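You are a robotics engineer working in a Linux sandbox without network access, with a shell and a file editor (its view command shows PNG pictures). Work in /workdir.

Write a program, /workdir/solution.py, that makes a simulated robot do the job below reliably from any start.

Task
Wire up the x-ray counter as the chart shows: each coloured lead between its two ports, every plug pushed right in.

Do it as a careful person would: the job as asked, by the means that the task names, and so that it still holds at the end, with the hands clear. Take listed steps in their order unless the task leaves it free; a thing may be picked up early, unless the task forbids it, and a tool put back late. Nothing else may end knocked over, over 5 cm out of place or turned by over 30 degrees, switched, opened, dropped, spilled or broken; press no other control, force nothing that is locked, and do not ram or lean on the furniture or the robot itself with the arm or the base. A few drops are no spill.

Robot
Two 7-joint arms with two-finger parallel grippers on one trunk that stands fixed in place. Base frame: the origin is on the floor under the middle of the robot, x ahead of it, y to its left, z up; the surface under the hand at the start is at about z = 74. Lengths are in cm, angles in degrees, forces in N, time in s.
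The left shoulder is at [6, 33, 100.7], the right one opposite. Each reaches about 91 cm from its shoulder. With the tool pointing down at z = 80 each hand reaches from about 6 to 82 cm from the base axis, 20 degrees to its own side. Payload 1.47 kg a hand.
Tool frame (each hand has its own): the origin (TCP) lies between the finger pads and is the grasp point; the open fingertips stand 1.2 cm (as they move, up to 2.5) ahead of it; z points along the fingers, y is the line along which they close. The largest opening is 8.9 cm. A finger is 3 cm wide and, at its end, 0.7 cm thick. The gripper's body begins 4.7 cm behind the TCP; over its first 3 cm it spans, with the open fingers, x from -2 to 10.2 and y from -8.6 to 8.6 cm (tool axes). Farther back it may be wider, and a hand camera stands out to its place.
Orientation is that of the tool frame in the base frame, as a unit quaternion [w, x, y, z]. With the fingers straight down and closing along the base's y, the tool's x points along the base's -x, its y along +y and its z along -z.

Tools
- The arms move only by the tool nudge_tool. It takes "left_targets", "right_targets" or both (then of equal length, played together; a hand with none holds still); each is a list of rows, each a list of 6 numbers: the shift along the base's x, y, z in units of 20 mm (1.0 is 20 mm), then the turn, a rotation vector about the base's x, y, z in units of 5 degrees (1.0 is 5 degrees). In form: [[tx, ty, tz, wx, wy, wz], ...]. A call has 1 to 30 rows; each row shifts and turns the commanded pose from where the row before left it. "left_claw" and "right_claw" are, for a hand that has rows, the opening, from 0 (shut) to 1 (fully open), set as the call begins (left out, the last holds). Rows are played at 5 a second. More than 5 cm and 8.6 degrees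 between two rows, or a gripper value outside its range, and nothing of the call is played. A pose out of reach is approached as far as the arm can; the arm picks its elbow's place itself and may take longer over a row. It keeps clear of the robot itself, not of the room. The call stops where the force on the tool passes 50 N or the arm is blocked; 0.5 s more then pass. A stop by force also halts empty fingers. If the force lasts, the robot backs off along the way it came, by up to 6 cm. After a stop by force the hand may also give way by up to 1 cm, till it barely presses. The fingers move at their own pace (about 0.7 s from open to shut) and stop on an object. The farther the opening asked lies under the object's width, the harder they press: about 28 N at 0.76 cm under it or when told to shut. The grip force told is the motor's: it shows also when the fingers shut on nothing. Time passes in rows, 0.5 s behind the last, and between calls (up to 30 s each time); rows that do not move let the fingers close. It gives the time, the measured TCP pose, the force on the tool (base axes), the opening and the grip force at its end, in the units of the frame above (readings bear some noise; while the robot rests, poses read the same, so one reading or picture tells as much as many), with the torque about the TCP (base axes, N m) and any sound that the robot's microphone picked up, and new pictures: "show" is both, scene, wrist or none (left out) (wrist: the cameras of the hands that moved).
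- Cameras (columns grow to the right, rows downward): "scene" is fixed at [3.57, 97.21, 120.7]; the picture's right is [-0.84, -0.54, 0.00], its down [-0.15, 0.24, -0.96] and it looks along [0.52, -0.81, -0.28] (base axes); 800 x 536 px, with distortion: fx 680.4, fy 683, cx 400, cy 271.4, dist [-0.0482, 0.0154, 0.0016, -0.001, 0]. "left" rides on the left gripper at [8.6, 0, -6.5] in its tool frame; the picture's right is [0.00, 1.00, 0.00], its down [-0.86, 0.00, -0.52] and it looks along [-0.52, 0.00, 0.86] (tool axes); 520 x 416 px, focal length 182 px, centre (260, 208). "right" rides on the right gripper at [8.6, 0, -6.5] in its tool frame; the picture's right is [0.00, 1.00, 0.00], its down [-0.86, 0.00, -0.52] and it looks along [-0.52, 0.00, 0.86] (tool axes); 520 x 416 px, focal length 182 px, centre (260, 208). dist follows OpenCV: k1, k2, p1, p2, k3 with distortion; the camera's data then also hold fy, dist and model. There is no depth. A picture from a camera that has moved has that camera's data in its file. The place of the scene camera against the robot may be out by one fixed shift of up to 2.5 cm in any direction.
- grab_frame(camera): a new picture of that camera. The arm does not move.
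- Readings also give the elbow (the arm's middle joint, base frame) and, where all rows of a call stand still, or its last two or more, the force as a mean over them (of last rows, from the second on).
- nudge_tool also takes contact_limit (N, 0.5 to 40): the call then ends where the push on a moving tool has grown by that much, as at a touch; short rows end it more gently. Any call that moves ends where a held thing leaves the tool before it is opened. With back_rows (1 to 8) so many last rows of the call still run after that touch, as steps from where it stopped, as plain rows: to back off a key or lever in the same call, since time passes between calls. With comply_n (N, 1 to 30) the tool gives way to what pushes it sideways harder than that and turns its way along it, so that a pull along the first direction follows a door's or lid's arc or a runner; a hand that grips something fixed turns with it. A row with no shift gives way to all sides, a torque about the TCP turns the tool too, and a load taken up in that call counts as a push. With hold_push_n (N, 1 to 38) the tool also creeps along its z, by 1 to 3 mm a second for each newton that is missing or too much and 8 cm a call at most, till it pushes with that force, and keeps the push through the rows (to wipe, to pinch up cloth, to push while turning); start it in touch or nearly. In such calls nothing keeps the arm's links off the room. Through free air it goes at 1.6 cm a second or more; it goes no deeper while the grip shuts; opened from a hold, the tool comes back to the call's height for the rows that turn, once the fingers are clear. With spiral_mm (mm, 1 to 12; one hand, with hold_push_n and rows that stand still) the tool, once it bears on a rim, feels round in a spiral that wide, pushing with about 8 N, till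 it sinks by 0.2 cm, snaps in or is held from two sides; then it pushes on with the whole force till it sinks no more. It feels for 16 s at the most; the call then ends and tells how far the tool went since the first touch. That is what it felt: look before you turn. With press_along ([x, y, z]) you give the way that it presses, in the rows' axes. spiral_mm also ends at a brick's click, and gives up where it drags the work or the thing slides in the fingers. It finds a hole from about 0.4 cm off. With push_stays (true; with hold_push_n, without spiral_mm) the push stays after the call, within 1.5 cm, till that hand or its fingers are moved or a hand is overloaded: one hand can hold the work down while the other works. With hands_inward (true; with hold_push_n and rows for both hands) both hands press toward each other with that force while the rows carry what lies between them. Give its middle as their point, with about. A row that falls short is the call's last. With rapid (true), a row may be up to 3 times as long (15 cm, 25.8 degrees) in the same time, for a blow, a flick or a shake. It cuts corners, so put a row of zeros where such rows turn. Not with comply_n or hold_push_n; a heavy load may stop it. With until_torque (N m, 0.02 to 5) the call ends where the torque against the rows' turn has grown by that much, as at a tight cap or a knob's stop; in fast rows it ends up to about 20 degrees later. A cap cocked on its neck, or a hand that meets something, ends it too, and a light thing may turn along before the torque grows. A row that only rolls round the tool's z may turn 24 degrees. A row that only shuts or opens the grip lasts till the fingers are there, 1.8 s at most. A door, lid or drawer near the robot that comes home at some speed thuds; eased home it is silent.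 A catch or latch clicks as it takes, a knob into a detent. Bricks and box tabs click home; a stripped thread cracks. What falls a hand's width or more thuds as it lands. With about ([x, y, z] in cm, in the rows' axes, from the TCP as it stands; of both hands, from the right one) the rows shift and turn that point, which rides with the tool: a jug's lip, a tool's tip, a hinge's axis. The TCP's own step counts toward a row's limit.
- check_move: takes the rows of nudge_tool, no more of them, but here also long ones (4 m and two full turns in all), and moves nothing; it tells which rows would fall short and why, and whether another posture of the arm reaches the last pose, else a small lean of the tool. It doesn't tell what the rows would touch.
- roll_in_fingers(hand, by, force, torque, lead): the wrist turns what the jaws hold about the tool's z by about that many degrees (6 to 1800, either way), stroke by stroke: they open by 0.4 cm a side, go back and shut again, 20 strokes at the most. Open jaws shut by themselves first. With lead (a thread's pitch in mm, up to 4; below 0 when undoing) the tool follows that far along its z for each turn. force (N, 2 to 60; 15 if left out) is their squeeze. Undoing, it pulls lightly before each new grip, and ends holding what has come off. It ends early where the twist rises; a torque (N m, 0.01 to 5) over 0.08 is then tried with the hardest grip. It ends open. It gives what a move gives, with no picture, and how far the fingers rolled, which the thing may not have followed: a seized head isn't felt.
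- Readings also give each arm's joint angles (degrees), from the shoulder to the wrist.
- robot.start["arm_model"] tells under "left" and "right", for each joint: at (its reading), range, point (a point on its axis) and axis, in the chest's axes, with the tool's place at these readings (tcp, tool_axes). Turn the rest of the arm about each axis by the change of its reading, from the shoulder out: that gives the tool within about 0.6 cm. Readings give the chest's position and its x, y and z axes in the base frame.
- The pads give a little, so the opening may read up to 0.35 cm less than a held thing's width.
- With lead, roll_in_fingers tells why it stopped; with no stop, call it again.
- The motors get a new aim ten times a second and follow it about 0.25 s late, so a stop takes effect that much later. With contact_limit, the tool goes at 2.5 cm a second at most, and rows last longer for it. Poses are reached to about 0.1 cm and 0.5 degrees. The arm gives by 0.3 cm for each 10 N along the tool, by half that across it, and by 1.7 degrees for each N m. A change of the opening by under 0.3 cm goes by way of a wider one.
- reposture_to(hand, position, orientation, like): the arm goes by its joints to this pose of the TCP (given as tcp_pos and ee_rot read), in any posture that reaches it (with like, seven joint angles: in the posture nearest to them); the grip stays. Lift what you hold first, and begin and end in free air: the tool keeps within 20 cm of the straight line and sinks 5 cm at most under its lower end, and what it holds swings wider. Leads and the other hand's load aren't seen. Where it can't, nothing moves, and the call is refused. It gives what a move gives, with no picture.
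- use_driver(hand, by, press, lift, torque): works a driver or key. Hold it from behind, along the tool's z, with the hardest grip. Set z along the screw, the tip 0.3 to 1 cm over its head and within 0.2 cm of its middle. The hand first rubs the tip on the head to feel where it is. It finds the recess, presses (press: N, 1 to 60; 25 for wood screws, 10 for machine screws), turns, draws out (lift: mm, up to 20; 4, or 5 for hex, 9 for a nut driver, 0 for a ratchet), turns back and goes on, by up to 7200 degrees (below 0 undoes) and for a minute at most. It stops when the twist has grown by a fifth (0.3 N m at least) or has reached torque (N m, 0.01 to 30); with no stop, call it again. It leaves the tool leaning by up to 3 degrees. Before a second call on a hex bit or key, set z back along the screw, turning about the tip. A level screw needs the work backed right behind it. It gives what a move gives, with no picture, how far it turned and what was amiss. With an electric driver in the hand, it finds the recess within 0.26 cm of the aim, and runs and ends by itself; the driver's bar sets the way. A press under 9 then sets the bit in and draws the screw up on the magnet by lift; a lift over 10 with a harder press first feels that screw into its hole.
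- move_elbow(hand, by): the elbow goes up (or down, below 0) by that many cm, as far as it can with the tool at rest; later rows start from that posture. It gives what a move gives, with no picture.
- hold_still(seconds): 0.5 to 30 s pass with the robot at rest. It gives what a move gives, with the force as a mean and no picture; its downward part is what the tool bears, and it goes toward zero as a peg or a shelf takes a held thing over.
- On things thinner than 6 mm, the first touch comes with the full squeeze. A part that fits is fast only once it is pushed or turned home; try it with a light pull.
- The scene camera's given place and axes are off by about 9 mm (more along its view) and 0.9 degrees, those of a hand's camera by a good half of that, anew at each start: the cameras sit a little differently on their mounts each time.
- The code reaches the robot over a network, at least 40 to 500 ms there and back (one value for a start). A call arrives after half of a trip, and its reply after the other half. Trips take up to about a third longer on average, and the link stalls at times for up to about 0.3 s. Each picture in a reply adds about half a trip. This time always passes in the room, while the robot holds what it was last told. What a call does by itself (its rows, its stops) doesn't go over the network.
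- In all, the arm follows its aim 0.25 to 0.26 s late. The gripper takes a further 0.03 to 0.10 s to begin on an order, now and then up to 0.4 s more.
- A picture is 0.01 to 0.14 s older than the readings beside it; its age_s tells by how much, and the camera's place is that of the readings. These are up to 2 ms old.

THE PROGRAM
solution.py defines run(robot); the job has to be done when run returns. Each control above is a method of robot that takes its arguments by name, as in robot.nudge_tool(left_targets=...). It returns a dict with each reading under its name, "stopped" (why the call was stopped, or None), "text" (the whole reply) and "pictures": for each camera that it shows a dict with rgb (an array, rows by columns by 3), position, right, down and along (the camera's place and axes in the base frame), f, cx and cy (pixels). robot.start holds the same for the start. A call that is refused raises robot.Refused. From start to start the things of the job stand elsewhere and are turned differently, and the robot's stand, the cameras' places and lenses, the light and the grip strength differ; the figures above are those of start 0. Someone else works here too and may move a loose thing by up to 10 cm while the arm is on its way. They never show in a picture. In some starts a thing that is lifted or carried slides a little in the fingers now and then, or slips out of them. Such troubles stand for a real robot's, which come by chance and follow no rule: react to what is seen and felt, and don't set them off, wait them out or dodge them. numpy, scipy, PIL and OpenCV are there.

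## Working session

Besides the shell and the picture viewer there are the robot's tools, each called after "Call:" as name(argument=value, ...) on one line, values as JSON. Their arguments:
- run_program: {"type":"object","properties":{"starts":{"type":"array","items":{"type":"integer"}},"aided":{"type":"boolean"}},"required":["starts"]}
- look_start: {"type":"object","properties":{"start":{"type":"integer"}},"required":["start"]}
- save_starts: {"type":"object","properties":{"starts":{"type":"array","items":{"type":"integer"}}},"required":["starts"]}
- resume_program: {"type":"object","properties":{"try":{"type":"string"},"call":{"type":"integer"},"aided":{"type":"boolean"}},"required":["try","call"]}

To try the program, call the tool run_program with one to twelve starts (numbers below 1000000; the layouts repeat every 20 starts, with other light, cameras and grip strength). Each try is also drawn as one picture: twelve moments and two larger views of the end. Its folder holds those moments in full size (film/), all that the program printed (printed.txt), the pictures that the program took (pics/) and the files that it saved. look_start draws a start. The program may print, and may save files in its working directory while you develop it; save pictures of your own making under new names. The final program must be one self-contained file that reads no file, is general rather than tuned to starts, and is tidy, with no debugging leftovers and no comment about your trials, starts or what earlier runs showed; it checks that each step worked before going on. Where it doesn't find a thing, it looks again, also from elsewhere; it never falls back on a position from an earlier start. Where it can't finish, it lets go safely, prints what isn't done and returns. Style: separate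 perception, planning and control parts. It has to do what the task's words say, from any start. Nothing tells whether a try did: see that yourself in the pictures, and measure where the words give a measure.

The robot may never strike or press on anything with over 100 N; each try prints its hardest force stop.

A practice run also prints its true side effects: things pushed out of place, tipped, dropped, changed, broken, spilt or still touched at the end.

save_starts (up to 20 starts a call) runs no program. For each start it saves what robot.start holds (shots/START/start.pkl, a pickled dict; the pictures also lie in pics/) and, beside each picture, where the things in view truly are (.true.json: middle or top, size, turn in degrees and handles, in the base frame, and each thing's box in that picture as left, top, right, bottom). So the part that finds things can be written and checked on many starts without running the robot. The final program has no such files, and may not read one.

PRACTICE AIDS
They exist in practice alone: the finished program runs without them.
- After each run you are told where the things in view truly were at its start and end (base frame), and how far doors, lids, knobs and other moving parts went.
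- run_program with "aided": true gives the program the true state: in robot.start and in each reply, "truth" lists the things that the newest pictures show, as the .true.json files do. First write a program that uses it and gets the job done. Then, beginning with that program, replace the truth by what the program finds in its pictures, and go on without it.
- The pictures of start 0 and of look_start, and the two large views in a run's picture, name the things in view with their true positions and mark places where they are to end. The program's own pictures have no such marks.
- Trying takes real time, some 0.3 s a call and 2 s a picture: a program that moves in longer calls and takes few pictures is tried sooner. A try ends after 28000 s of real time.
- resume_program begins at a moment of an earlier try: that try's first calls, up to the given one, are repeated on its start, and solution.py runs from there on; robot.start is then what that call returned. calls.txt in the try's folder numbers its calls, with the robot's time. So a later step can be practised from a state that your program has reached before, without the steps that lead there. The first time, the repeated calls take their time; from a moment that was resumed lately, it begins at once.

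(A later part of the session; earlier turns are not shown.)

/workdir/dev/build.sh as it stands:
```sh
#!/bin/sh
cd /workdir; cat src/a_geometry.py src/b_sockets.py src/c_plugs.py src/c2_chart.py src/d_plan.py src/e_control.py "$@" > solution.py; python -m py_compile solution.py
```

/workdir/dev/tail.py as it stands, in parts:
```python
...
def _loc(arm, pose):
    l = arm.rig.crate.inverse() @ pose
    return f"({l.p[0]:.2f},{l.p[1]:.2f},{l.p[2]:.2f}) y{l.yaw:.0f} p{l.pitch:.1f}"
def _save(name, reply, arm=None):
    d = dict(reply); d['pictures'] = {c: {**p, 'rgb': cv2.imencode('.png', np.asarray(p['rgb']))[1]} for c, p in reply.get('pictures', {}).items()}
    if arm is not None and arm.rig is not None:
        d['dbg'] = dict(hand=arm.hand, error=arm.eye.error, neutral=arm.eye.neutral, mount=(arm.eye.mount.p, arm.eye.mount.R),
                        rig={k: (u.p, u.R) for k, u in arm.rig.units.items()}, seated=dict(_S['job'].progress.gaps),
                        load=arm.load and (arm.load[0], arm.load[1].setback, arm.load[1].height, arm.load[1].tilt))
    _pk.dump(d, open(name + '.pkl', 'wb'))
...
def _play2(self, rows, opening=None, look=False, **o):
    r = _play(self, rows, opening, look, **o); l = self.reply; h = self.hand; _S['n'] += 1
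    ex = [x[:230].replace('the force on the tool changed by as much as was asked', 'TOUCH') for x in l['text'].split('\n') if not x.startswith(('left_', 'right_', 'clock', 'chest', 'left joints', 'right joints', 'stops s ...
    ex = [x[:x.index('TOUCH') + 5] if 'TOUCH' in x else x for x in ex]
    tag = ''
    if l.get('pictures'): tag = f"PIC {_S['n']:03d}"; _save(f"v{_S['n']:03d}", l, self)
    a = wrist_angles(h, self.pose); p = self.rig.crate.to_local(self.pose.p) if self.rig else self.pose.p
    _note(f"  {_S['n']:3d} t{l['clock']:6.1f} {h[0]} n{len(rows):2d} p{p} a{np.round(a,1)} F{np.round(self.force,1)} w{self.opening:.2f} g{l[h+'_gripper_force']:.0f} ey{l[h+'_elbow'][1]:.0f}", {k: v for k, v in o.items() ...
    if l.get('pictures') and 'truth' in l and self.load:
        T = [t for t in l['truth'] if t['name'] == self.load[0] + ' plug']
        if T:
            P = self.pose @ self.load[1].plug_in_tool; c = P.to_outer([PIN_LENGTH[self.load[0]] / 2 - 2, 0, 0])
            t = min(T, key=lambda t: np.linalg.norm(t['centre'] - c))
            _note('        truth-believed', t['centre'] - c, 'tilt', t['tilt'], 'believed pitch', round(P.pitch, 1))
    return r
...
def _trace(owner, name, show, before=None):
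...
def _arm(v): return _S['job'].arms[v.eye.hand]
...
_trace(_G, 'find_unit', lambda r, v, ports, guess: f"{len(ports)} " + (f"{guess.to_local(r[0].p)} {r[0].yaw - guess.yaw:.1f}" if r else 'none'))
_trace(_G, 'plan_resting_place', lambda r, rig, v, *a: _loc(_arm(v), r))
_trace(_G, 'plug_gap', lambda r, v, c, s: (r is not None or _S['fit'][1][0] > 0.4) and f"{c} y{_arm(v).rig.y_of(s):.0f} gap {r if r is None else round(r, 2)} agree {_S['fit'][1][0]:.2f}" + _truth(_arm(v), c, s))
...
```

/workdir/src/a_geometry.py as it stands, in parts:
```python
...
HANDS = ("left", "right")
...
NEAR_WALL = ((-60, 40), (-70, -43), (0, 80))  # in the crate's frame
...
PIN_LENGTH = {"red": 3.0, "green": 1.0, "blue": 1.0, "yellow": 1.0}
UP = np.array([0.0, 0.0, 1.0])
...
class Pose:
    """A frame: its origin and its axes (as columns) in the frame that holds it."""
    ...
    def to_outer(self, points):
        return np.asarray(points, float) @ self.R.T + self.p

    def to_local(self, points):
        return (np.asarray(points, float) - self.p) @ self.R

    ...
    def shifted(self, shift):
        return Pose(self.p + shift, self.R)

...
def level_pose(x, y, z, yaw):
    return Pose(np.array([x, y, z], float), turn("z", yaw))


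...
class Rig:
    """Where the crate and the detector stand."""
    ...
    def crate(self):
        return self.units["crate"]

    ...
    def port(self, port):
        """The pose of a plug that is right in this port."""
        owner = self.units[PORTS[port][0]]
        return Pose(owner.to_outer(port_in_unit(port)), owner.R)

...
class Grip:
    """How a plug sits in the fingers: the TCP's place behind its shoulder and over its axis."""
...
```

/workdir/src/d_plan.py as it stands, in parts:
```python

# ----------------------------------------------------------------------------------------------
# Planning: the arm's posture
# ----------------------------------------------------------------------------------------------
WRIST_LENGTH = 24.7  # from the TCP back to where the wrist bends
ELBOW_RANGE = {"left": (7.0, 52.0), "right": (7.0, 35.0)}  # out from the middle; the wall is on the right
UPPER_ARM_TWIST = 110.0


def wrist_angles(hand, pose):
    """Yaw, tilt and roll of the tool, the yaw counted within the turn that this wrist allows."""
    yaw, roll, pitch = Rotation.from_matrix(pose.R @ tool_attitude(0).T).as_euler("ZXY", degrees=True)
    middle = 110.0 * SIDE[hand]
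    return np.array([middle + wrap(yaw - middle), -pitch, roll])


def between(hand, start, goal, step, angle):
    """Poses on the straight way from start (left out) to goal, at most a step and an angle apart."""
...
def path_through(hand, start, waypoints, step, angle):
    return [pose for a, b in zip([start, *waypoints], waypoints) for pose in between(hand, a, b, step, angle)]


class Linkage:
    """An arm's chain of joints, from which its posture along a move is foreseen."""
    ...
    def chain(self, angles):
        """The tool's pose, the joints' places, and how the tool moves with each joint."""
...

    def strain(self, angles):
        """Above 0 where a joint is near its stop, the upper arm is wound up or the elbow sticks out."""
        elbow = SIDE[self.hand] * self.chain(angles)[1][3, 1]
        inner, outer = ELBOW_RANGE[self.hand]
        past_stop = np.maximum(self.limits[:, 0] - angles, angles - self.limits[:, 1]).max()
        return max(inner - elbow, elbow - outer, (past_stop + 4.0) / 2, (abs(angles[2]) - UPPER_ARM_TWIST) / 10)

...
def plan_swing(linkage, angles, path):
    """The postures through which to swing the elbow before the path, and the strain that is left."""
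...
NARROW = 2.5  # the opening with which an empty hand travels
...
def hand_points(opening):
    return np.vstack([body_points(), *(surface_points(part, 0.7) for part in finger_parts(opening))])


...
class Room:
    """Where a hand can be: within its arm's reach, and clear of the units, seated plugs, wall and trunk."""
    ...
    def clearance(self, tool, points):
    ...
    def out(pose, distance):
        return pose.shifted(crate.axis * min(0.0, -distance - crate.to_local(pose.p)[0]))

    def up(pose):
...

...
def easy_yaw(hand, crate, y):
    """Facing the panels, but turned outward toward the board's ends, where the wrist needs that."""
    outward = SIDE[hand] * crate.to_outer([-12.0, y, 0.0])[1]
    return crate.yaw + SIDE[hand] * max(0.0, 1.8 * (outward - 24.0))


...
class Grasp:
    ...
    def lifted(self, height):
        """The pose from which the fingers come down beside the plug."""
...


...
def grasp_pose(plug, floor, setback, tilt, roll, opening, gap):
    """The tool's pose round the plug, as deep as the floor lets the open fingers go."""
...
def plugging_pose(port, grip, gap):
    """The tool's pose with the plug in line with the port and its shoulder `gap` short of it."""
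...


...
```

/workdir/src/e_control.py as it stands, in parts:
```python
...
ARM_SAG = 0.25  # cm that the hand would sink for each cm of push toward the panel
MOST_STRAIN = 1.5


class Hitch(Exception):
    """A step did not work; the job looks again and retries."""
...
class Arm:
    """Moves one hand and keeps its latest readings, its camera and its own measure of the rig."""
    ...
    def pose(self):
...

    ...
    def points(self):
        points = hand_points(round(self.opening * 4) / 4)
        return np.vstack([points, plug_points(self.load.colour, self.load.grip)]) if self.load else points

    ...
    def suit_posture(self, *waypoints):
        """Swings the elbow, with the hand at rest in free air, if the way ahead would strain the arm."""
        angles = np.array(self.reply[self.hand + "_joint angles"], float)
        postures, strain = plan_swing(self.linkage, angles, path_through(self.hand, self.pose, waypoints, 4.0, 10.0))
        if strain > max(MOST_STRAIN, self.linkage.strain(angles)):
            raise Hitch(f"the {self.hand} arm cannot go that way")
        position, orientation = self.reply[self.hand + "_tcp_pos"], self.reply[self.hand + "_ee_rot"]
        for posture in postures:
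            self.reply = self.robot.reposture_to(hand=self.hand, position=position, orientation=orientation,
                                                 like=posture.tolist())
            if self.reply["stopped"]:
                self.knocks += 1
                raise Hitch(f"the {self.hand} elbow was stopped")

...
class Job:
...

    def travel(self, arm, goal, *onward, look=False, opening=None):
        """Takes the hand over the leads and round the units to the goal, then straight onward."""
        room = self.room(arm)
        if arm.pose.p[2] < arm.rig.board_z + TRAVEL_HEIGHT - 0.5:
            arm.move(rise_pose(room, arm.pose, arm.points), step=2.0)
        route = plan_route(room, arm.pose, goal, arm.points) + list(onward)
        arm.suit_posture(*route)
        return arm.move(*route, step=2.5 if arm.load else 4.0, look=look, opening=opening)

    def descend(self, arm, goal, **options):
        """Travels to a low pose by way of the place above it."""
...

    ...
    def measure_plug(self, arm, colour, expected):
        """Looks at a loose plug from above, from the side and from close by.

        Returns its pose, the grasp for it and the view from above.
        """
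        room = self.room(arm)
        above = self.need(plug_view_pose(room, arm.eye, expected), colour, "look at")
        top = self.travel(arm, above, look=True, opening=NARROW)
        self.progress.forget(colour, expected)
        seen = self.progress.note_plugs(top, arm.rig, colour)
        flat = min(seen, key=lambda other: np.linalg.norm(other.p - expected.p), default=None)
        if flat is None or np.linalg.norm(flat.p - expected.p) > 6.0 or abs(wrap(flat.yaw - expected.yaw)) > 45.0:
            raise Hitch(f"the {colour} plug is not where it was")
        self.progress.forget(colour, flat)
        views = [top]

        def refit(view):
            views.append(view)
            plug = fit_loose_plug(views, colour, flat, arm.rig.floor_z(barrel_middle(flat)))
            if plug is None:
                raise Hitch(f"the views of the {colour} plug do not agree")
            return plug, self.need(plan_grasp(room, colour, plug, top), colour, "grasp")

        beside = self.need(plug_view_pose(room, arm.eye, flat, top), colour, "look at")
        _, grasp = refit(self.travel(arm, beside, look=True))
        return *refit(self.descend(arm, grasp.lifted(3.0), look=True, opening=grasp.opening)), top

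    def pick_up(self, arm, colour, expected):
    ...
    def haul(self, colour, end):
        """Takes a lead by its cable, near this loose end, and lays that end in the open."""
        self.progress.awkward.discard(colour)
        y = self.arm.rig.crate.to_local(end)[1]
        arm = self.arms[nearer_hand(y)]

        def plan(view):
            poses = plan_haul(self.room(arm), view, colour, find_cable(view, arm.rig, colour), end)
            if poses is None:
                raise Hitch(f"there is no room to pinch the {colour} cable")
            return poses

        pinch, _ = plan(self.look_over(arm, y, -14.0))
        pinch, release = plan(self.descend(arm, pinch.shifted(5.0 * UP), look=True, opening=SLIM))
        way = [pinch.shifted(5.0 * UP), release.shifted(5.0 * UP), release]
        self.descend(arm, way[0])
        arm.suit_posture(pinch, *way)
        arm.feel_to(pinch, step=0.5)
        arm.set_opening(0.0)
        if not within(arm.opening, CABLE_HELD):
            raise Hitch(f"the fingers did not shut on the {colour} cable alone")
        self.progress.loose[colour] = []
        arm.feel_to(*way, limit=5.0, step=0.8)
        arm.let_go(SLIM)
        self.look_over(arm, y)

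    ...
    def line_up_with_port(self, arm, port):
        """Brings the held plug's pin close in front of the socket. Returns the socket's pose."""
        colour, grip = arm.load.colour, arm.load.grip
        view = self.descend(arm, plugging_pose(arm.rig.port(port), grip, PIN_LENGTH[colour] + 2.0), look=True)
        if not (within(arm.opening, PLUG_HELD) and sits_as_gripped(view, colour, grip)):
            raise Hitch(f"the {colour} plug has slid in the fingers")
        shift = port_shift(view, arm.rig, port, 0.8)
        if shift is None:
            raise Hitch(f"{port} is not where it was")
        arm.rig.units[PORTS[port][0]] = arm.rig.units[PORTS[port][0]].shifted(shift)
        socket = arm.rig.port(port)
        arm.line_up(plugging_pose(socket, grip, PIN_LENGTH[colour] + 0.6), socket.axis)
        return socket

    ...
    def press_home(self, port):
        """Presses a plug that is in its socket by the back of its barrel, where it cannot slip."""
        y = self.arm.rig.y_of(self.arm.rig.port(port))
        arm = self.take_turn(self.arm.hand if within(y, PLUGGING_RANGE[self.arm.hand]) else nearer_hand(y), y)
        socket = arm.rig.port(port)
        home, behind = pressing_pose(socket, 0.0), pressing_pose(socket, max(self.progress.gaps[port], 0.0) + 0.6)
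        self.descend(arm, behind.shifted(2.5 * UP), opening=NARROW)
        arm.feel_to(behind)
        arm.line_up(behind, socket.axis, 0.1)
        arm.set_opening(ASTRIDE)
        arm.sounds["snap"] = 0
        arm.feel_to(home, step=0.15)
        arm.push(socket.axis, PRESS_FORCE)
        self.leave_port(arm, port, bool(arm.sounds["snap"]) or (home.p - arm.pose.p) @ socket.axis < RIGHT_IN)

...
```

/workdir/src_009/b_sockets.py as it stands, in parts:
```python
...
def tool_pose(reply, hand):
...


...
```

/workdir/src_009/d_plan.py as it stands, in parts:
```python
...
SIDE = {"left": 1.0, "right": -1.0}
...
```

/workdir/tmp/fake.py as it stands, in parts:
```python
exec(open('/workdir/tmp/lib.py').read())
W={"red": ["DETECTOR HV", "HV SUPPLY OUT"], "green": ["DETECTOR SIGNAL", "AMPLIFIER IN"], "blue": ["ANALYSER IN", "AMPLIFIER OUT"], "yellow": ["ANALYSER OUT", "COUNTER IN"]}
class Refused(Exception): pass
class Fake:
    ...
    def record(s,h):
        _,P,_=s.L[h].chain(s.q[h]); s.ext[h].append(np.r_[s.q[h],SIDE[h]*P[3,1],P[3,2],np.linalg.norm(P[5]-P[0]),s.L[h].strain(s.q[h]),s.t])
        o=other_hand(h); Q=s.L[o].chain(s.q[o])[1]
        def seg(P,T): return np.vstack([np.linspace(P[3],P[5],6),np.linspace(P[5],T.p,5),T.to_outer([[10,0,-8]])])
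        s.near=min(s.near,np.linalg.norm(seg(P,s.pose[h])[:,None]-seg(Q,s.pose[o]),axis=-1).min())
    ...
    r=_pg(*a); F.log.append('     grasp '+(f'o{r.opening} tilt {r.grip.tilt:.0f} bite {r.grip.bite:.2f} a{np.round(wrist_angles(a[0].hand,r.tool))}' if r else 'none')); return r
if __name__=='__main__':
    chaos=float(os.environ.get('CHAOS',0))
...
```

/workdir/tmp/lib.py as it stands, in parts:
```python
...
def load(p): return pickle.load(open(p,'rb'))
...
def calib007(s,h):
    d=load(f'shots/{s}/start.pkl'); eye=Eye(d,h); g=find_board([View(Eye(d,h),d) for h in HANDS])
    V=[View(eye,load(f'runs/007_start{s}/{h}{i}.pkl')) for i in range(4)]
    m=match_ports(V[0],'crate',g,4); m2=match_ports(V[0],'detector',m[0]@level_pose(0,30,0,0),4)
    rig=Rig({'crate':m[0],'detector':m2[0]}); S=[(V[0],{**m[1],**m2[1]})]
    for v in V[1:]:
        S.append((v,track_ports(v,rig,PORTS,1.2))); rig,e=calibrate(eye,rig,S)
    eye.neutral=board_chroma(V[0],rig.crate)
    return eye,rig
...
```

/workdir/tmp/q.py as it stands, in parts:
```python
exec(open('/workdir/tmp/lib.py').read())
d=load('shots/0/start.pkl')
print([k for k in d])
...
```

View /workdir/shots/9/pics/000_scene.png

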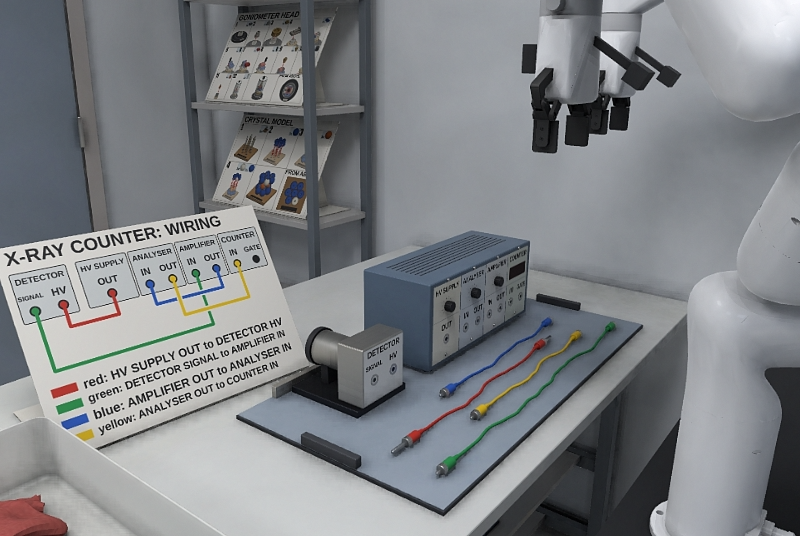

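```bash
cd /workdir; cat tmp/t_kin.py | head -60; cat dev/x3.py | head -60; ls runs/010*/ | head -30
```

```text
exec(open('/workdir/tmp/lib.py').read())
sys.path.insert(0,'dev'); from kin import Kin
import re
err=[]
for run in sys.argv[1:]:
  st=load(f"shots/{int(run.split('start')[1])%20}/start.pkl"); K={h:Kin(st['arm_model'][h]) for h in HANDS}
  P={int(p[-7:-4]):p for p in glob.glob(f'runs/{run}/v*.pkl')}
  for n in sorted(P):
    if n+1 not in P: continue
    a,b=load(P[n]),load(P[n+1]); h=list(a['pictures'])[0]
    if h not in b['pictures'] or b['stopped'] or 'reach' in b['text']: continue
    k=K[h]; q=np.array(a[h+'_joint angles']); A,B=tool_pose(a,h),tool_pose(b,h)
    t,R,_,_=k.fk(q); off=t-A.p
    for pose in between(h,A,B,2.0,4.0):
        q=k.go(q,pose.p+off,pose.R,1)[-1]
    e=k.fk(q)[2][3]
    print(n,h[0],'from',np.round(a[h+'_joint angles']).astype(int)[:4],'true',np.round(b[h+'_joint angles']).astype(int)[:4],'pred',np.round(q).astype(int)[:4],'ey',round(b[h+'_elbow'][1],1),round(e[1],1))


def run(robot):
    job = Job(robot)
    for hand in HANDS:
        arm = job.arms[hand]; S = SIDE[hand]
        if hand == 'left':
            job.arms['right'].suit_posture(job.arms['right'].pose.shifted([0, -2, 0]))
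            print('right now', job.arms['right'].reply['right_joint angles'], job.arms['right'].reply['right_elbow'], job.arms['right'].reply['clock'], job.arms['right'].reply['text'][-300:])
        base = Pose(np.array([36.0, S * 28, 92.0]), tool_attitude(S * 90.0))
        arm.suit_posture(base); arm.move(base, opening=2.5)
        q = np.array(arm.reply[hand + '_joint angles']); print(hand, q, arm.reply[hand + '_elbow'], arm.reply['clock'])
        sw = list(arm.linkage.swings(q, 1.0))[:8]
        p0, o0 = arm.reply[hand + '_tcp_pos'], arm.reply[hand + '_ee_rot']
        for like in sw[3::4] + [q]:
            r = robot.reposture_to(hand=hand, position=p0, orientation=o0, like=like.tolist()); arm.reply = r
            print(' like', np.round(like, 1), 'got', r[hand + '_joint angles'], r[hand + '_elbow'], np.round(arm.linkage.chain(like)[1][3], 1), r[hand + '_tcp_pos'], r['clock'], r['stopped'], [l for l in r['text'].split('\n') if not l.startswith(('left', 'right', 'chest', 'clock'))])
        for z, tilt, yaw in ((77.8, 16, 90), (86, 0, 90), (91, 0, 90), (85.3, 16, 90), (77.2, 0, 90), (77.8, 16, 45), (86, 0, 45), (77.8, 16, 140)):
            out = []
            for y in (0, 12, 24, 30, 36, 42, 50):
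                a = Pose(np.array([36.0, S * y, z]), tool_attitude(S * yaw, tilt))
                rows = [row_between(arm.pose, a)] + [[-0.5, 0, 0, 0, 0, 0]] * 26
                r = robot.check_move(**{hand + '_targets': rows})
                import re
                m = re.search(r'row (\d+)', r['text'])
                k = int(m.group(1)) if m and 'every row is in reach' not in r['text'] else 28
                x = 36 - (k - 2)
                w = Pose(np.array([x, S * y, z]), a.R).to_outer([0, 0, -WRIST_LENGTH]) - arm.linkage.points[0]
                why = re.search(r'row \d+: ([^;)]*)', r['text'])
                out.append(f"y{y} x{x} d{np.linalg.norm(w):.1f} h{np.hypot(*w[:2]):.1f} {why.group(1)[-14:] if why else ''}")
            print(hand, z, tilt, yaw, ' | '.join(out))
        print(r['text'])
        park = Pose(np.array([36.0, S * 32, 100.0]), tool_attitude(S * 40.0))
        arm.suit_posture(park); arm.move(park)
calls.txt
film
film.png
pics
printed.txt
solution.py
```

```bash
cd /workdir; cat > tmp/t_kin2.py <<'EOF'
exec(open('/workdir/tmp/lib.py').read())
import re
cases=[]
for run in sorted(glob.glob('runs/009_start*')):
  st=load(f"shots/{int(run.split('start')[1])%20}/start.pkl"); K={h:Linkage(st,h) for h in HANDS}
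  P={int(p[-7:-4]):p for p in glob.glob(f'{run}/v*.pkl')}
  for n in sorted(P):
    if n+1 not in P: continue
    a,b=load(P[n]),load(P[n+1]); h=list(a['pictures'])[0]
    if h not in b['pictures'] or b['stopped'] or 'reach' in b['text'] or a['stopped']: continue
    q=np.array(a[h+'_joint angles']); A,B=tool_pose(a,h),tool_pose(b,h)
    off=K[h].chain(q)[0].p-A.p
    cases.append((run,n,K[h],q,[p.shifted(off) for p in between(h,A,B,2.0,4.0)],np.array(b[h+'_joint angles'])))
print(len(cases))
def solve(L,q,pose,lam,w,it):
    for _ in range(it):
        tool,_,J=L.chain(q); miss=np.r_[pose.p-tool.p,Rotation.from_matrix(pose.R@tool.R.T).as_rotvec()]
        W=np.r_[[.01]*3,[w]*3]; J=J*W[:,None]; miss=miss*W
        q=q+np.degrees(J.T@np.linalg.solve(J@J.T+lam**2*np.eye(6),miss))
    return q
for lam,w,it in ((0,.3,2),(.01,.3,2),(.03,.3,2),(.03,.3,6),(.1,.3,10)):
    E=[]
    for run,n,L,q,path,qb in cases:
        for p in path: q=solve(L,q,p,lam,w,it)
        E.append((abs(q[2]-qb[2]),np.linalg.norm(L.chain(q)[1][3]-L.chain(qb)[1][3])))
    E=np.array(E); print(lam,w,it,np.percentile(E,[50,80,95,100],axis=0).T.round(1).tolist())
    if lam==0:
        for i in np.argsort(-E[:,0])[:12]:
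            run,n,L,q,path,qb=cases[i]; q0=q
            for p in path: q=solve(L,q,p,lam,w,it)
            print('   ',run[-7:],n,L.hand[0],np.round(q0).astype(int),'true',np.round(qb).astype(int),'pred',np.round(q).astype(int))
EOF
python tmp/t_kin2.py
cat > tmp/rec.py <<'EOF'
src=open('/workdir/tmp/fake.py').read().split("if __name__")[0]; exec(src)
for n in map(int,sys.argv[1:]):
    F=Fake(n%20,n,float(os.environ.get('CHAOS',0))); ev=[]
    Arm.suit_posture=lambda self,*w: ev.append(('suit',self.hand,[(p.p,p.R) for p in w],self.pose.p,self.pose.R))
    F.record=lambda h: ev.append(('row',h,F.pose[h].p,F.pose[h].R))
    Linkage.solve=lambda s,a,p:a
    run(F); pickle.dump((ev,F.rig.crate.p,F.log),open(f'tmp/ev{n}.pkl','wb'))
EOF
(python tmp/rec.py 0 2 4 5 7 > /dev/null 2>&1 &); python tmp/rec.py 9 11 13 16 18 | uniq
```

```text
454
0 0.3 2 [[0.7, 2.6, 15.9, 36.4], [0.1, 0.6, 3.5, 24.5]]
    _start7 83 r [ -17  -43    7  171    7   52 -107] true [ 10 -89 -34 181 -34  88 -81] pred [ -21  -81    2  183    2   78 -112]
    _start5 243 r [   1   -3    4  140    0   43 -134] true [-25   9  53 143 -63  30 -54] pred [ 10   6  17 144 -56  26 -58]
    _start5 21 l [  30   -6   -9  123    2   72 -160] true [  55  -19  -59  126  -17   76 -175] pred [  17  -10  -26  126   -6   73 -186]
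    _start0 178 l [-126   -9  148  107    9   74 -160] true [-103    7  104  118   -6   73 -175] pred [-138    2  136  118   -2   73 -179]
    _start0 219 l [-120  -10  141  107   10   75 -161] true [ -99    6  100  118   -6   74 -175] pred [-131    2  130  118   -1   73 -180]
    _start8 173 l [-175   82  163  181  -16   80  -74] true [-100   20  149  140  -37   49 -106] pred [-131   18  178  142  -25   44 -115]
    _start0 243 l [-120  -10  141  107   10   74 -161] true [-101    7  102  118   -7   74 -175] pred [-131    2  129  118   -2   73 -179]
    _start0 265 l [-120  -10  142  107   10   75 -161] true [-103    6  104  118   -6   73 -175] pred [-131    2  130  118   -2   73 -179]
    _start7 364 l [-167   91  158  177  -22   94  -76] true [-93  24 146 142 -41  53 -99] pred [-121   20  172  144  -29   47 -108]
    _start1 67 r [ -7 -40  -2 170  -2  51 -97] true [ 10 -83 -31 181 -31  82 -80] pred [ -11  -77   -5  182   -5   74 -102]
    _start5 231 r [  11   -4   -5  141   -1   43 -128] true [ -6   6  34 144 -64  25 -47] pred [ 18   5   9 145 -61  23 -49]
    _start7 268 l [-164   90  158  176  -21   94  -75] true [-93  24 147 142 -41  54 -98] pred [-120   21  171  143  -29   47 -107]
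0.01 0.3 2 [[0.7, 2.6, 15.9, 36.4], [0.1, 0.6, 3.5, 24.5]]
0.03 0.3 2 [[0.7, 2.5, 15.9, 36.4], [0.1, 0.6, 3.5, 24.5]]
0.03 0.3 6 [[0.7, 2.5, 15.9, 36.4], [0.1, 0.6, 3.5, 24.5]]
0.1 0.3 10 [[0.7, 2.5, 16.1, 36.5], [0.1, 0.6, 3.5, 24.6]]
Done: all four leads are right in their ports.
```

```bash
cd /workdir; sed -i 's/max(0.0, 1.8 \* (outward - 24.0))/max(0.0, 1.6 * (outward - 17.0))/' src/d_plan.py
(python tmp/rec.py 0 2 4 5 7 > /dev/null 2>&1 &); python tmp/rec.py 9 11 13 16 18 | uniq; sleep 8
cat > tmp/pol.py <<'EOF'
exec(open('/workdir/tmp/lib.py').read())
def replay(n,policy,verbose=False):
    ev,cp,log=load(f'tmp/ev{n}.pkl'); st=load(f'shots/{n%20}/start.pkl')
    L={h:Linkage(st,h) for h in HANDS}; q={h:np.array(st[h+'_joint angles']) for h in HANDS}; ext={h:[] for h in HANDS}; sw=0; pieces=0; bad=0
    for h in HANDS: L[h].wall=cp[1]-37.5
    for i,e in enumerate(ev):
        h=e[1]
        if e[0]=='suit':
            path=path_through(h,Pose(e[3],e[4]),[Pose(*w) for w in e[2]],4.0,10.0)
            post,strain=policy(L[h],q[h],path)
            if strain>1: bad+=1
            if verbose and (post or strain>0): print(i,h,np.round(q[h]).astype(int),'->',post and np.round(post[-1]).astype(int),len(post),round(strain,1),np.round(e[3]-cp),np.round(path[-1].p-cp),np.round(wrist_angles(h,path[-1])))
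            if post: q[h]=post[-1]; sw+=1; pieces+=len(post)
        else:
            q[h]=L[h].solve(q[h],Pose(e[2],e[3])); P=L[h].chain(q[h])[1]
            ext[h].append(np.r_[q[h],P[3,1]-(cp[1] if h=='right' else 0),np.linalg.norm(P[5]-P[0])])
    print(n,np.round(cp[:2]),'swings',sw,'pieces',pieces,'bad',bad)
    for h in HANDS:
        E=np.array(ext[h]); print('   ',h[0],np.round(E.min(0)).astype(int),np.round(E.max(0)).astype(int))
def strain(self,angles):
    elbow=self.chain(angles)[1][3,1]
    lo,hi=(7.0,55.0) if self.hand=='left' else (self.wall,-7.0)
    past=np.maximum(self.limits[:,0]-angles,angles-self.limits[:,1]).max()
    return max(lo-elbow,elbow-hi,(past+3.0)/3,(abs(angles[2])-TW)/10)
Linkage.strain=strain
TW=float(os.environ.get('TW',55))
if __name__=='__main__':
    for n in map(int,sys.argv[1:]): replay(n,plan_swing,os.environ.get('V'))
EOF
(python tmp/pol.py 0 2 4 5 7 > tmp/p1.txt &) ; python tmp/pol.py 9 11 13 16 18; sleep 3; cat tmp/p1.txt
```

```text
Done: all four leads are right in their ports.
9 [53.  2.] swings 9 pieces 14 bad 0
    l [  -2  -41  -68  106  -86   12 -194   24   23] [ 66  26  -8 162  19  97 -47  46  49]
    r [ -21  -35   -8   57  -68   23 -148  -37   22] [ 54  49  55 163  28  89 -13 -18  62]
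11 [54. -8.] swings 2 pieces 3 bad 0
    l [ -23  -28  -37   93  -75   14 -163   21   24] [ 58  27  24 160  11  82 -43  40  53]
    r [ -30  -44  -34   91  -78   17 -161  -35   19] [ 57  41  46 171  13  78 -21 -13  54]
13 [ 49. -12.] swings 3 pieces 3 bad 0
    l [ -55  -40  -18   96  -70   13 -161   22   18] [ 40  30  55 171  18  90 -30  39  52]
    r [ -13  -53  -39  108  -80   13 -161  -36   16] [ 71  33  44 176  14  91 -16 -12  48]
16 [53. -2.] swings 7 pieces 10 bad 0
    l [ -22  -42  -51  101  -82   13 -177   24   24] [ 78  22  19 161   9 101 -44  48  51]
    r [ -33  -39  -23   82  -72   21 -153  -36   20] [ 54  45  55 169  17  81 -12 -14  57]
18 [ 44. -12.] swings 2 pieces 2 bad 0
    l [ -50  -53  -30  106  -65   13 -157   23   15] [ 56  24  46 178  18  87 -27  44  49]
    r [  -9  -54  -40  117  -71   14 -157  -35   17] [ 70  24  35 174  11  88 -18 -11  44]
0 [49. -7.] swings 2 pieces 3 bad 0
    l [ -38  -45  -49  104  -72   13 -161   22   18] [ 74  22  36 172  12  85 -36  48  50]
    r [ -11  -50  -35  100  -75   15 -161  -37   17] [ 62  40  52 174  11  78 -13 -14  51]
2 [44. -7.] swings 5 pieces 6 bad 0
    l [ -53  -58  -55  114  -70   13 -159   24   16] [ 78  17  46 177  17  87 -30  50  46]
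    r [ -21  -48  -26  107  -67   16 -159  -37   18] [ 59  33  53 173  19  84 -12 -14  48]
4 [ 54. -12.] swings 3 pieces 4 bad 0
    l [ -34  -26  -27   85  -71   16 -163   20   24] [ 54  33  35 161   9  82 -38  39  56]
    r [ -32  -47  -45   97  -84   15 -164  -32   18] [ 70  36  50 173  13  88 -23 -11  52]
5 [49. -2.] swings 6 pieces 10 bad 0
    l [ -34  -54  -53  111  -83   12 -167   25   19] [ 86  16  30 169   9  95 -39  54  47]
    r [ -25  -53  -16   86  -70   18 -153  -37   17] [ 57  47  52 174  36  90 -12 -16  55]
7 [46. -7.] swings 3 pieces 5 bad 0
    l [ -28  -53  -36  110  -66   14 -154   24   16] [ 58  20  49 176  10  86 -29  43  47]
    r [ -18  -58  -33  108  -74   14 -162  -37   16] [ 64  31  53 176  21  74 -19 -13  48]
```

```bash
cd /workdir; V=1 python tmp/pol.py 9 16 5; python - <<'EOF'
exec(open('/workdir/tmp/pol.py').read().split("if __name__")[0])
n=9
ev,cp,log=load(f'tmp/ev{n}.pkl'); st=load(f'shots/{n%20}/start.pkl')
L={h:Linkage(st,h) for h in HANDS}; q={h:np.array(st[h+'_joint angles']) for h in HANDS}
for h in HANDS: L[h].wall=cp[1]-37.5
for i,e in enumerate(ev):
    h=e[1]
    if e[0]=='suit':
        post,s=plan_swing(L[h],q[h],path_through(h,Pose(e[3],e[4]),[Pose(*w) for w in e[2]],4.0,10.0))
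        if post: q[h]=post[-1]
    else:
        q[h]=L[h].solve(q[h],Pose(e[2],e[3]))
        if q[h][6]<-173: print(i,h,np.round(q[h]),np.round(e[2]-cp),np.round(wrist_angles(h,Pose(e[2],e[3]))))
EOF
```

```text
42 right [  41   12    0  105   -6   56 -137] -> [  20   13   23  105  -13   57 -132] 1 -2.4 [-4. -0. 21.] [-12. -25.  23.] [-28.  -0.   0.]
103 left [  65    2  -55  115    5   73 -162] -> [  32    1  -20  115    4   73 -161] 2 -2.3 [-5. 21. 21.] [-13.  44.  23.] [67. -0.  0.]
369 right [ -8   9  55 129 -21  59 -30] -> [ 20   6  27 130 -16  58 -34] 2 -2.3 [-17.  -9.  10.] [-6. -2.  7.] [ 1. 16.  0.]
468 right [  4  23  42 112 -29  66 -29] -> [ 24  18  20 113 -20  62 -36] 1 -2.4 [-9. -6. 10.] [-4. -9. 21.] [  1. -10.   0.]
582 right [ -9 -33  40 160  28  50 -83] -> [ 19 -27  12 161   7  46 -67] 2 -2.2 [-22. -21.  11.] [-13. -11.   6.] [-89.  16.   0.]
883 right [ 18  41  47  92 -39  64 -64] -> [ 37  33  22  94 -21  58 -74] 2 -2.2 [-11.  12.  10.] [-5. 11. 21.] [  1. -10.   0.]
1010 left [ 30  -3 -55 142 -29  37 -91] -> [  2  -2 -27 142 -27  36 -93] 2 -2.4 [-11.  52.  10.] [-8. 28.  7.] [ 1. 16.  0.]
1100 left [ 15 -21 -41 155 -44  43 -80] -> [ 10 -20 -36 156 -41  42 -82] 1 0.6 [-18.  48.  10.] [-6. 32.  7.] [ 1. 16.  0.]
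1136 left [  60   -8  -64  149  -19   20 -167] -> [  40   -5  -43  149   -9   19 -175] 1 -1.3 [-4. 32. 10.] [-5. 26. 21.] [ 17. -10.   0.]
9 [53.  2.] swings 9 pieces 14 bad 0
    l [  -2  -41  -68  106  -86   12 -194   24   23] [ 66  26  -8 162  19  97 -47  46  49]
    r [ -21  -35   -8   57  -68   23 -148  -37   22] [ 54  49  55 163  28  89 -13 -18  62]
91 left [  58  -25  -49  122  -48   41 -136] -> [  32  -18  -28  123  -32   34 -146] 2 -2.4 [ 7. 37. 38.] [-5. 20. 21.] [  1. -10.   0.]
177 left [ 32  -5 -51 143 -31  40 -84] -> [ 10  -4 -28 143 -28  38 -87] 1 -2.4 [-10.  52.  10.] [-5. 36. 21.] [ 22. -10.  -0.]
346 right [ 30 -18  -8 155  -4  44 -65] -> [ 15 -18   8 155   4  44 -70] 1 -2.4 [-17. -18.  11.] [-26. -18.  11.] [-90.  -0.   0.]
467 right [ -8  19  50 120 -30  63 -32] -> [ 12  14  28 120 -22  60 -37] 1 -2.4 [-10.  -6.  10.] [-5. -9. 21.] [  0. -10.   0.]
555 right [ -22   14   52  131  -38   31 -120] -> [  10    9   21  132  -24   27 -130] 2 -2.3 [-4. -6. 10.] [-5. -3. 21.] [  0. -10.   0.]
817 right [ -33  -28   36  136   17   68 -150] -> [   6  -22    3  137    1   65 -135] 2 -2.3 [-12. -25.  23.] [-10.   4.  11.] [-90.  -0.   0.]
1089 right [ -31  -27   35  136   17   68 -149] -> [  -9  -23   16  137    7   66 -140] 1 -2.4 [-12. -25.  23.] [-5. -2. 21.] [  0. -10.   0.]
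16 [53. -2.] swings 7 pieces 10 bad 0
    l [ -22  -42  -51  101  -82   13 -177   24   24] [ 78  22  19 161   9 101 -44  48  51]
    r [ -33  -39  -23   82  -72   21 -153  -36   20] [ 54  45  55 169  17  81 -12 -14  57]
42 right [  54    1  -13  120   -6   53 -136] -> [  31    1   10  120   -7   53 -135] 1 -2.4 [-5.  0. 20.] [-12. -25.  23.] [-36.  -0.   0.]
76 left [ 79 -19 -38 153 -78  37 -40] -> [ 40 -15  -1 154 -70  27 -44] 2 -2.3 [-8. 12. 14.] [-4. 13. 21.] [0. 8. 0.]
157 left [ 45 -17 -37 152 -35  51 -56] -> [ 18 -14 -10 152 -26  47 -63] 2 -2.4 [-10.  35.  10.] [-10.  52.   4.] [90. 16.  0.]
432 right [ -6 -28  38 157  23  48 -78] -> [ 22 -23   8 158   5  44 -63] 2 -2.3 [-16. -16.  11.] [-7. -6.  6.] [-90.  16.  12.]
581 right [ -9 -53  40 169  36  61 -91] -> [ 19 -44   9 171   8  53 -69] 2 -2.3 [-22. -21.  11.] [-13. -11.   6.] [-90.  16.   0.]
849 right [ 27  41  41  86 -33  79 -15] -> [ 43  35  19  87 -19  74 -23] 1 -2.3 [-10.  14.  10.] [-8. 13.  7.] [ 0. 16.  0.]
5 [49. -2.] swings 6 pieces 10 bad 0
    l [ -34  -54  -53  111  -83   12 -167   25   19] [ 86  16  30 169   9  95 -39  54  47]
    r [ -25  -53  -16   86  -70   18 -153  -37   17] [ 57  47  52 174  36  90 -12 -16  55]
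1052 left [  33.    3.  -28.  148.   -1.   13. -173.] [-4. 28.  7.] [ 1. 16.  0.]
1053 left [  33.    3.  -28.  148.   -1.   13. -174.] [-3. 28.  7.] [ 1. 16.  0.]
1054 left [  33.    3.  -28.  148.   -0.   13. -174.] [-3. 28.  7.] [ 1. 16.  0.]
1055 left [  33.    4.  -28.  148.    0.   13. -174.] [-3. 28.  7.] [ 1. 16.  0.]
1119 left [  56.   -4.  -61.  154.  -11.   12. -173.] [-6. 32.  7.] [ 1. 16.  0.]
1120 left [  62.    1.  -64.  151.    3.   13. -184.] [-5. 32.  7.] [ 1. 16.  0.]
1121 left [  62.    1.  -63.  151.    5.   13. -185.] [-5. 32.  7.] [ 1. 16.  0.]
1122 left [  62.    2.  -63.  151.    7.   13. -186.] [-4. 32.  7.] [ 1. 16.  0.]
1123 left [  62.    2.  -63.  150.    8.   13. -187.] [-4. 32.  7.] [ 1. 16.  0.]
1124 left [  61.    3.  -62.  150.   10.   13. -188.] [-4. 32.  7.] [ 1. 16.  0.]
1125 left [  61.    3.  -62.  150.   11.   13. -189.] [-4. 32.  7.] [ 1. 16.  0.]
1126 left [  61.    4.  -61.  149.   13.   13. -190.] [-4. 32.  7.] [ 1. 16.  0.]
1127 left [  60.    4.  -60.  149.   14.   13. -191.] [-4. 32.  7.] [ 1. 16.  0.]
1128 left [  60.    5.  -60.  149.   15.   14. -192.] [-4. 32.  7.] [ 1. 16.  0.]
1129 left [  59.    5.  -59.  148.   16.   14. -193.] [-3. 32.  7.] [ 1. 16.  0.]
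1130 left [  59.    5.  -59.  148.   17.   14. -194.] [-3. 32.  7.] [ 1. 16.  0.]
1131 left [  59.    6.  -58.  148.   18.   14. -194.] [-3. 32.  7.] [ 1. 16.  0.]
1132 left [  63.    3.  -64.  148.    9.   15. -188.] [-3. 32.  8.] [ 1. 16.  0.]
1133 left [  65.   -1.  -68.  149.   -3.   16. -179.] [-4. 32.  9.] [ 1. 16.  0.]
```

```bash
cd /workdir; python - <<'EOF'
exec(open('/workdir/tmp/lib.py').read())
st=load('shots/0/start.pkl'); crate=level_pose(49,-7,74.8,0); rig=Rig({'crate':crate,'detector':crate@level_pose(0,30,0,0)})
room=Room(rig,['AMPLIFIER IN'],Linkage(st,'right'))
plug=crate@level_pose(-6.05,-8.7,.7,-90)
for roll in (3,5,8,10,12):
    tool=grasp_pose(plug,74.8,2.6,16,roll,2.0,0.07); g=Grasp(tool,2.0,Grip.between(tool,plug),np.zeros(3))
    for sl in (0,1):
        g2=replace(g,slant=-sl*crate.axis); out=[]
        for h in (0,1.4,2.2,3.0):
            T=g2.lifted(h); P=hand_points(2.0); c=[room.clearance(T,p[None]) for p in P]; i=int(np.argmin(c))
            out.append(f'{c[i]:.2f}@{np.round(P[i],1)}->{np.round(crate.to_local(T.to_outer(P[i])),1)}')
        print(roll,sl,round(g.grip.bite,2),' '.join(out))
EOF
```

```text
3 0 0.54 0.25@[ 0.9  6.2 -4.7]->[-0.3 -3.9  7.6] 0.23@[ 0.8  5.1 -5.8]->[-1.4 -3.8 10. ] -0.05@[ 0.2  6.2 -4.7]->[-0.4 -4.6 10. ] -0.42@[ 0.2  6.2 -4.7]->[-0.4 -4.6 10.8]
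3 1 0.54 0.25@[ 0.9  6.2 -4.7]->[-0.3 -3.9  7.6] 0.23@[ 0.8  5.1 -5.8]->[-1.4 -3.8 10. ] -0.02@[ 0.2  6.2 -4.7]->[-1.2 -4.6 10. ] 0.81@[ 0.9  6.2 -4.7]->[-2.  -3.9 10.6]
5 0 0.48 0.50@[ 0.9  6.2 -4.7]->[-0.5 -3.9  7.8] 0.37@[-0.9  6.2 -4.7]->[-0.7 -5.7  9.7] -0.30@[ 0.2  6.2 -4.7]->[-0.7 -4.6 10.2] -0.44@[ 0.9  6.2 -4.7]->[-0.8 -3.9 10.8]
5 1 0.48 0.50@[ 0.9  6.2 -4.7]->[-0.5 -3.9  7.8] 0.37@[-0.9  6.2 -4.7]->[-0.7 -5.7  9.7] 0.29@[ 0.9  6.2 -4.7]->[-1.5 -3.9 10. ] 1.16@[ 0.9  6.2 -4.7]->[-2.4 -3.9 10.8]
8 0 0.4 0.89@[ 0.9  6.2 -4.7]->[-0.9 -3.9  8.2] 0.14@[ 0.2  6.2 -4.7]->[-1.1 -4.6  9.8] -0.00@[ 0.9  6.2 -4.7]->[-1.2 -3.9 10.4] 0.11@[ 0.9  6.2 -4.7]->[-1.3 -3.9 11.2]
8 1 0.4 0.89@[ 0.9  6.2 -4.7]->[-0.9 -3.9  8.2] 0.14@[ 0.2  6.2 -4.7]->[-1.1 -4.6  9.8] 0.80@[ 0.9  6.2 -4.7]->[-2.  -3.9 10.4] 1.71@[ 0.9  6.2 -4.7]->[-2.9 -3.9 11.2]
10 0 0.34 1.04@[-0.9  6.2 -4.7]->[-1.3 -5.7  8.9] 0.23@[ 0.9  6.2 -4.7]->[-1.4 -3.9  9.8] 0.35@[ 0.9  6.2 -4.7]->[-1.5 -3.9 10.6] 0.49@[ 0.9  6.2 -4.7]->[-1.7 -3.9 11.4]
10 1 0.34 1.04@[-0.9  6.2 -4.7]->[-1.3 -5.7  8.9] 0.23@[ 0.9  6.2 -4.7]->[-1.4 -3.9  9.8] 1.15@[ 0.9  6.2 -4.7]->[-2.3 -3.9 10.6] 2.09@[ 0.9  6.2 -4.7]->[-3.3 -3.9 11.4]
12 0 0.28 0.90@[-0.9  6.2 -4.7]->[-1.6 -5.7  9.1] 0.54@[ 0.9  6.2 -4.7]->[-1.7 -3.9 10. ] 0.71@[ 0.9  6.2 -4.7]->[-1.9 -3.9 10.8] 0.88@[ 0.9  6.2 -4.7]->[-2.1 -3.9 11.6]
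12 1 0.28 0.90@[-0.9  6.2 -4.7]->[-1.6 -5.7  9.1] 0.54@[ 0.9  6.2 -4.7]->[-1.7 -3.9 10. ] 1.51@[ 0.9  6.2 -4.7]->[-2.7 -3.9 10.8] 2.23@[1.6 2.3 1.3]->[-6.2 -5.   5. ]
```

```bash
cd /workdir; python - <<'EOF'
import re
p='src/d_plan.py'; s=open(p).read()
s=s.replace('''ELBOW_RANGE = {"left": (7.0, 52.0), "right": (7.0, 35.0)}  # out from the middle; the wall is on the right
UPPER_ARM_TWIST = 110.0
''','''ELBOW_RANGE = (7.0, 55.0)  # out from the robot's middle
ELBOW_WALL_GAP = 6.0
UPPER_ARM_TWIST = 55.0
''')
a=s.index('    def strain(self, angles):'); b=s.index('# ----------------------------------------------------------------------------------------------\n# Planning: room for the hand')
s=s[:a]+'''    def follow(self, angles, path):
        return list(itertools.accumulate(path, self.solve, initial=angles))[1:]

    def swings(self, angles, sign):
        """The postures, 8 degrees apart, that follow when the elbow swings one way with the tool at rest."""
        tool, _, jacobian = self.chain(angles)
        way = sign * np.linalg.svd(jacobian)[2][-1]
        for _ in range(30):
            idle = np.linalg.svd(self.chain(angles)[2])[2][-1]
            way = idle * np.sign(idle @ way)
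            angles = self.solve(angles + 8.0 * way, tool)
            yield angles

    def overhang(self, angles, crate):
        """Above 0 where the elbow sticks out too far, or comes near the wall or the other arm."""
        elbow = self.chain(angles)[1][3]
        outward = SIDE[self.hand] * elbow[1]
        wall_gap = crate.to_local(elbow)[1] - NEAR_WALL[1][1]
        return max(ELBOW_RANGE[0] - outward, outward - ELBOW_RANGE[1], ELBOW_WALL_GAP - wall_gap)

    def strain(self, angles, crate):
        """Above 0 where the elbow overhangs, a joint is near its stop or the upper arm is wound up."""
        past_stop = np.maximum(self.limits[:, 0] - angles, angles - self.limits[:, 1]).max()
        return max(self.overhang(angles, crate), past_stop / 3 + 1, (abs(angles[2]) - UPPER_ARM_TWIST) / 10)


def plan_swing(linkage, crate, angles, path):
    """The postures through which to swing the elbow before the path; None if it would overhang anyway."""
    def worst(measure, start):
        return max(measure(posture, crate) for posture in linkage.follow(start, path))

    least, best = worst(linkage.strain, angles), []
    allowed = max(linkage.strain(angles, crate), 0.0) + 0.5
    for sign in (1.0, -1.0) if least > 0.0 else ():
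        postures = list(itertools.takewhile(lambda posture: linkage.strain(posture, crate) < allowed,
                                            linkage.swings(angles, sign)))
        for count, posture in enumerate(postures, 1):
            strain = max(worst(linkage.strain, posture), -2.5) + 0.05 * count
            if strain < least - 0.1:
                least, best = strain, postures[:count][::-4][::-1]
    overhang = worst(linkage.overhang, best[-1] if best else angles)
    return best if overhang < max(linkage.overhang(angles, crate), 1.5) + 0.3 else None


'''+s[b:]
open(p,'w').write(s)
p='src/e_control.py'; s=open(p).read()
s=s.replace('MOST_STRAIN = 1.5\n','')
s=s.replace('''        postures, strain = plan_swing(self.linkage, angles, path_through(self.hand, self.pose, waypoints, 4.0, 10.0))
        if strain > max(MOST_STRAIN, self.linkage.strain(angles)):
            raise Hitch(f"the {self.hand} arm cannot go that way")
''','''        path = path_through(self.hand, self.pose, waypoints, 4.0, 10.0)
        postures = plan_swing(self.linkage, self.rig.crate, angles, path)
        if postures is None:
            raise Hitch(f"the {self.hand} elbow has no room on that way")
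''')
s=s.replace('''    def travel(self, arm, goal, *onward, look=False, opening=None):
        """Takes the hand over the leads and round the units to the goal, then straight onward."""
''','''    def travel(self, arm, goal, *onward, later=(), look=False, opening=None):
        """Takes the hand over the leads and round the units to the goal, then straight onward.

        The arm gets a posture that also suits the poses which it is to reach `later`.
        """
''')
s=s.replace("        arm.suit_posture(*route)\n","        arm.suit_posture(*route, *later)\n")
s=s.replace('''        return *refit(self.descend(arm, grasp.lifted(3.0), look=True, opening=grasp.opening)), top
''','''        close = self.descend(arm, grasp.lifted(3.0), later=[grasp.tool], look=True, opening=grasp.opening)
        return *refit(close), top
''')
s=s.replace('''        view = self.descend(arm, plugging_pose(arm.rig.port(port), grip, PIN_LENGTH[colour] + 2.0), look=True)
''','''        near, home = (plugging_pose(arm.rig.port(port), grip, gap) for gap in (PIN_LENGTH[colour] + 2.0, 0.0))
        view = self.descend(arm, near, later=[home], look=True)
''')
s=s.replace("self.descend(arm, behind.shifted(2.5 * UP), opening=NARROW)","self.descend(arm, behind.shifted(2.5 * UP), later=[behind, home], opening=NARROW)")
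s=s.replace('''        self.descend(arm, way[0])
        arm.suit_posture(pinch, *way)
''','''        self.descend(arm, way[0], later=[pinch, *way])
''')
open(p,'w').write(s)
p='tmp/fake.py'; s=open(p).read()
s=s.replace("s.L[h].strain(s.q[h])","s.L[h].strain(s.q[h],s.rig.crate)")
open(p,'w').write(s)
EOF
cat > dev/tail.py.new <<'EOF'
EOF
rm dev/tail.py.new
python - <<'EOF'
p='/workdir/dev/tail.py'; s=open(p).read()
s=s.replace("(arm.load[0], arm.load[1].setback, arm.load[1].height, arm.load[1].tilt)","(arm.load.colour, arm.load.grip.setback, arm.load.grip.height, arm.load.grip.tilt)")
s=s.replace("self.load[0]","self.load.colour").replace("self.load[1]","self.load.grip")
s=s.replace('''ey{l[h+'_elbow'][1]:.0f}"''','''ey{l[h+'_elbow'][1]:.0f} q{[round(x) for x in l[h+'_joint angles']]}"''')
s=s.replace("_trace(_G, 'plan_resting_place', lambda r, rig, v, *a: _loc(_arm(v), r))","""_trace(_G, 'plan_resting_place', lambda r, room, *a: _loc(room, r))
_trace(_G, 'plan_haul', lambda r, room, v, c, spots, end: f"{c} n{len(spots)} end {room.rig.crate.to_local(end)} " + (f"{_loc(room, r[0])} -> {_loc(room, r[1])}" if r else 'none'))
_trace(_G, 'plan_swing', lambda r, L, c, q, path: r != [] and f"{L.hand} {np.round(q)} -> {r and np.round(r[-1])} n{r and len(r)}")
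_trace(Job, 'haul', None, lambda job, c, end: c)
_trace(Job, 'put_down', None, lambda job, arm, y: f"{y:.1f}")
_trace(Arm, 'suit_posture', None)""")
open(p,'w').write(s)
EOF
grep -n "Silhouette\|_S\['fit'\]" dev/tail.py | head -3
(python tmp/fake.py 9 > tmp/f9.txt 2>&1 &) ; python tmp/fake.py 18 2>&1 | uniq | head -20; sleep 5; uniq tmp/f9.txt | head -20
```

```text
56:    _S['fit'] = _fo(*a, **k); return _S['fit']
58:    G = Grip.between(v.tool, _S['fit'][0]); px = v.project(barrel_middle(_S['fit'][0]))[1] - v.project(barrel_middle(v.tool @ grip.plug_in_tool))[1]
59:    return f"{r} d {G.setback-grip.setback:.2f} {G.height-grip.height:.2f} {G.tilt-grip.tilt:.1f} px {px:.1f} agree {_S['fit'][1][0]:.2f}"
== 18 [ 43.9 -12.   74.8] 0.0
Done: all four leads are right in their ports.
  sim 502 cpu 51 swings 3 near 20
   l min [ -50  -53  -30  106  -65   13 -157   23  122   15   -5] max [ 56  24  46 178  18  75 -27  44 130  49   0] at 465
   r min [ -15  -53  -34  117  -56   14 -158   23  122   17   -5] max [ 63  25  42 174  13  78 -16  46 130  44  -1] at 143
== 9 [53.4   2.28 74.8 ] 1.0
Done: all four leads are right in their ports.
  sim 546 cpu 55 swings 16 near 18
   l min [ -36  -33  -55  106  -86   12 -182   24  125   23   -5] max [ 66  26  11 162  19  75 -47  43 130  49   3] at 522
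   r min [ -21  -35   -2   57  -49   23 -148   16  117   22   -5] max [ 46  49  55 163  28  89 -13  35 130  62   0] at 158
```

```bash
cd /workdir; dev/build.sh dev/tail.py && wc -l solution.py
```

```text
2008 solution.py
```

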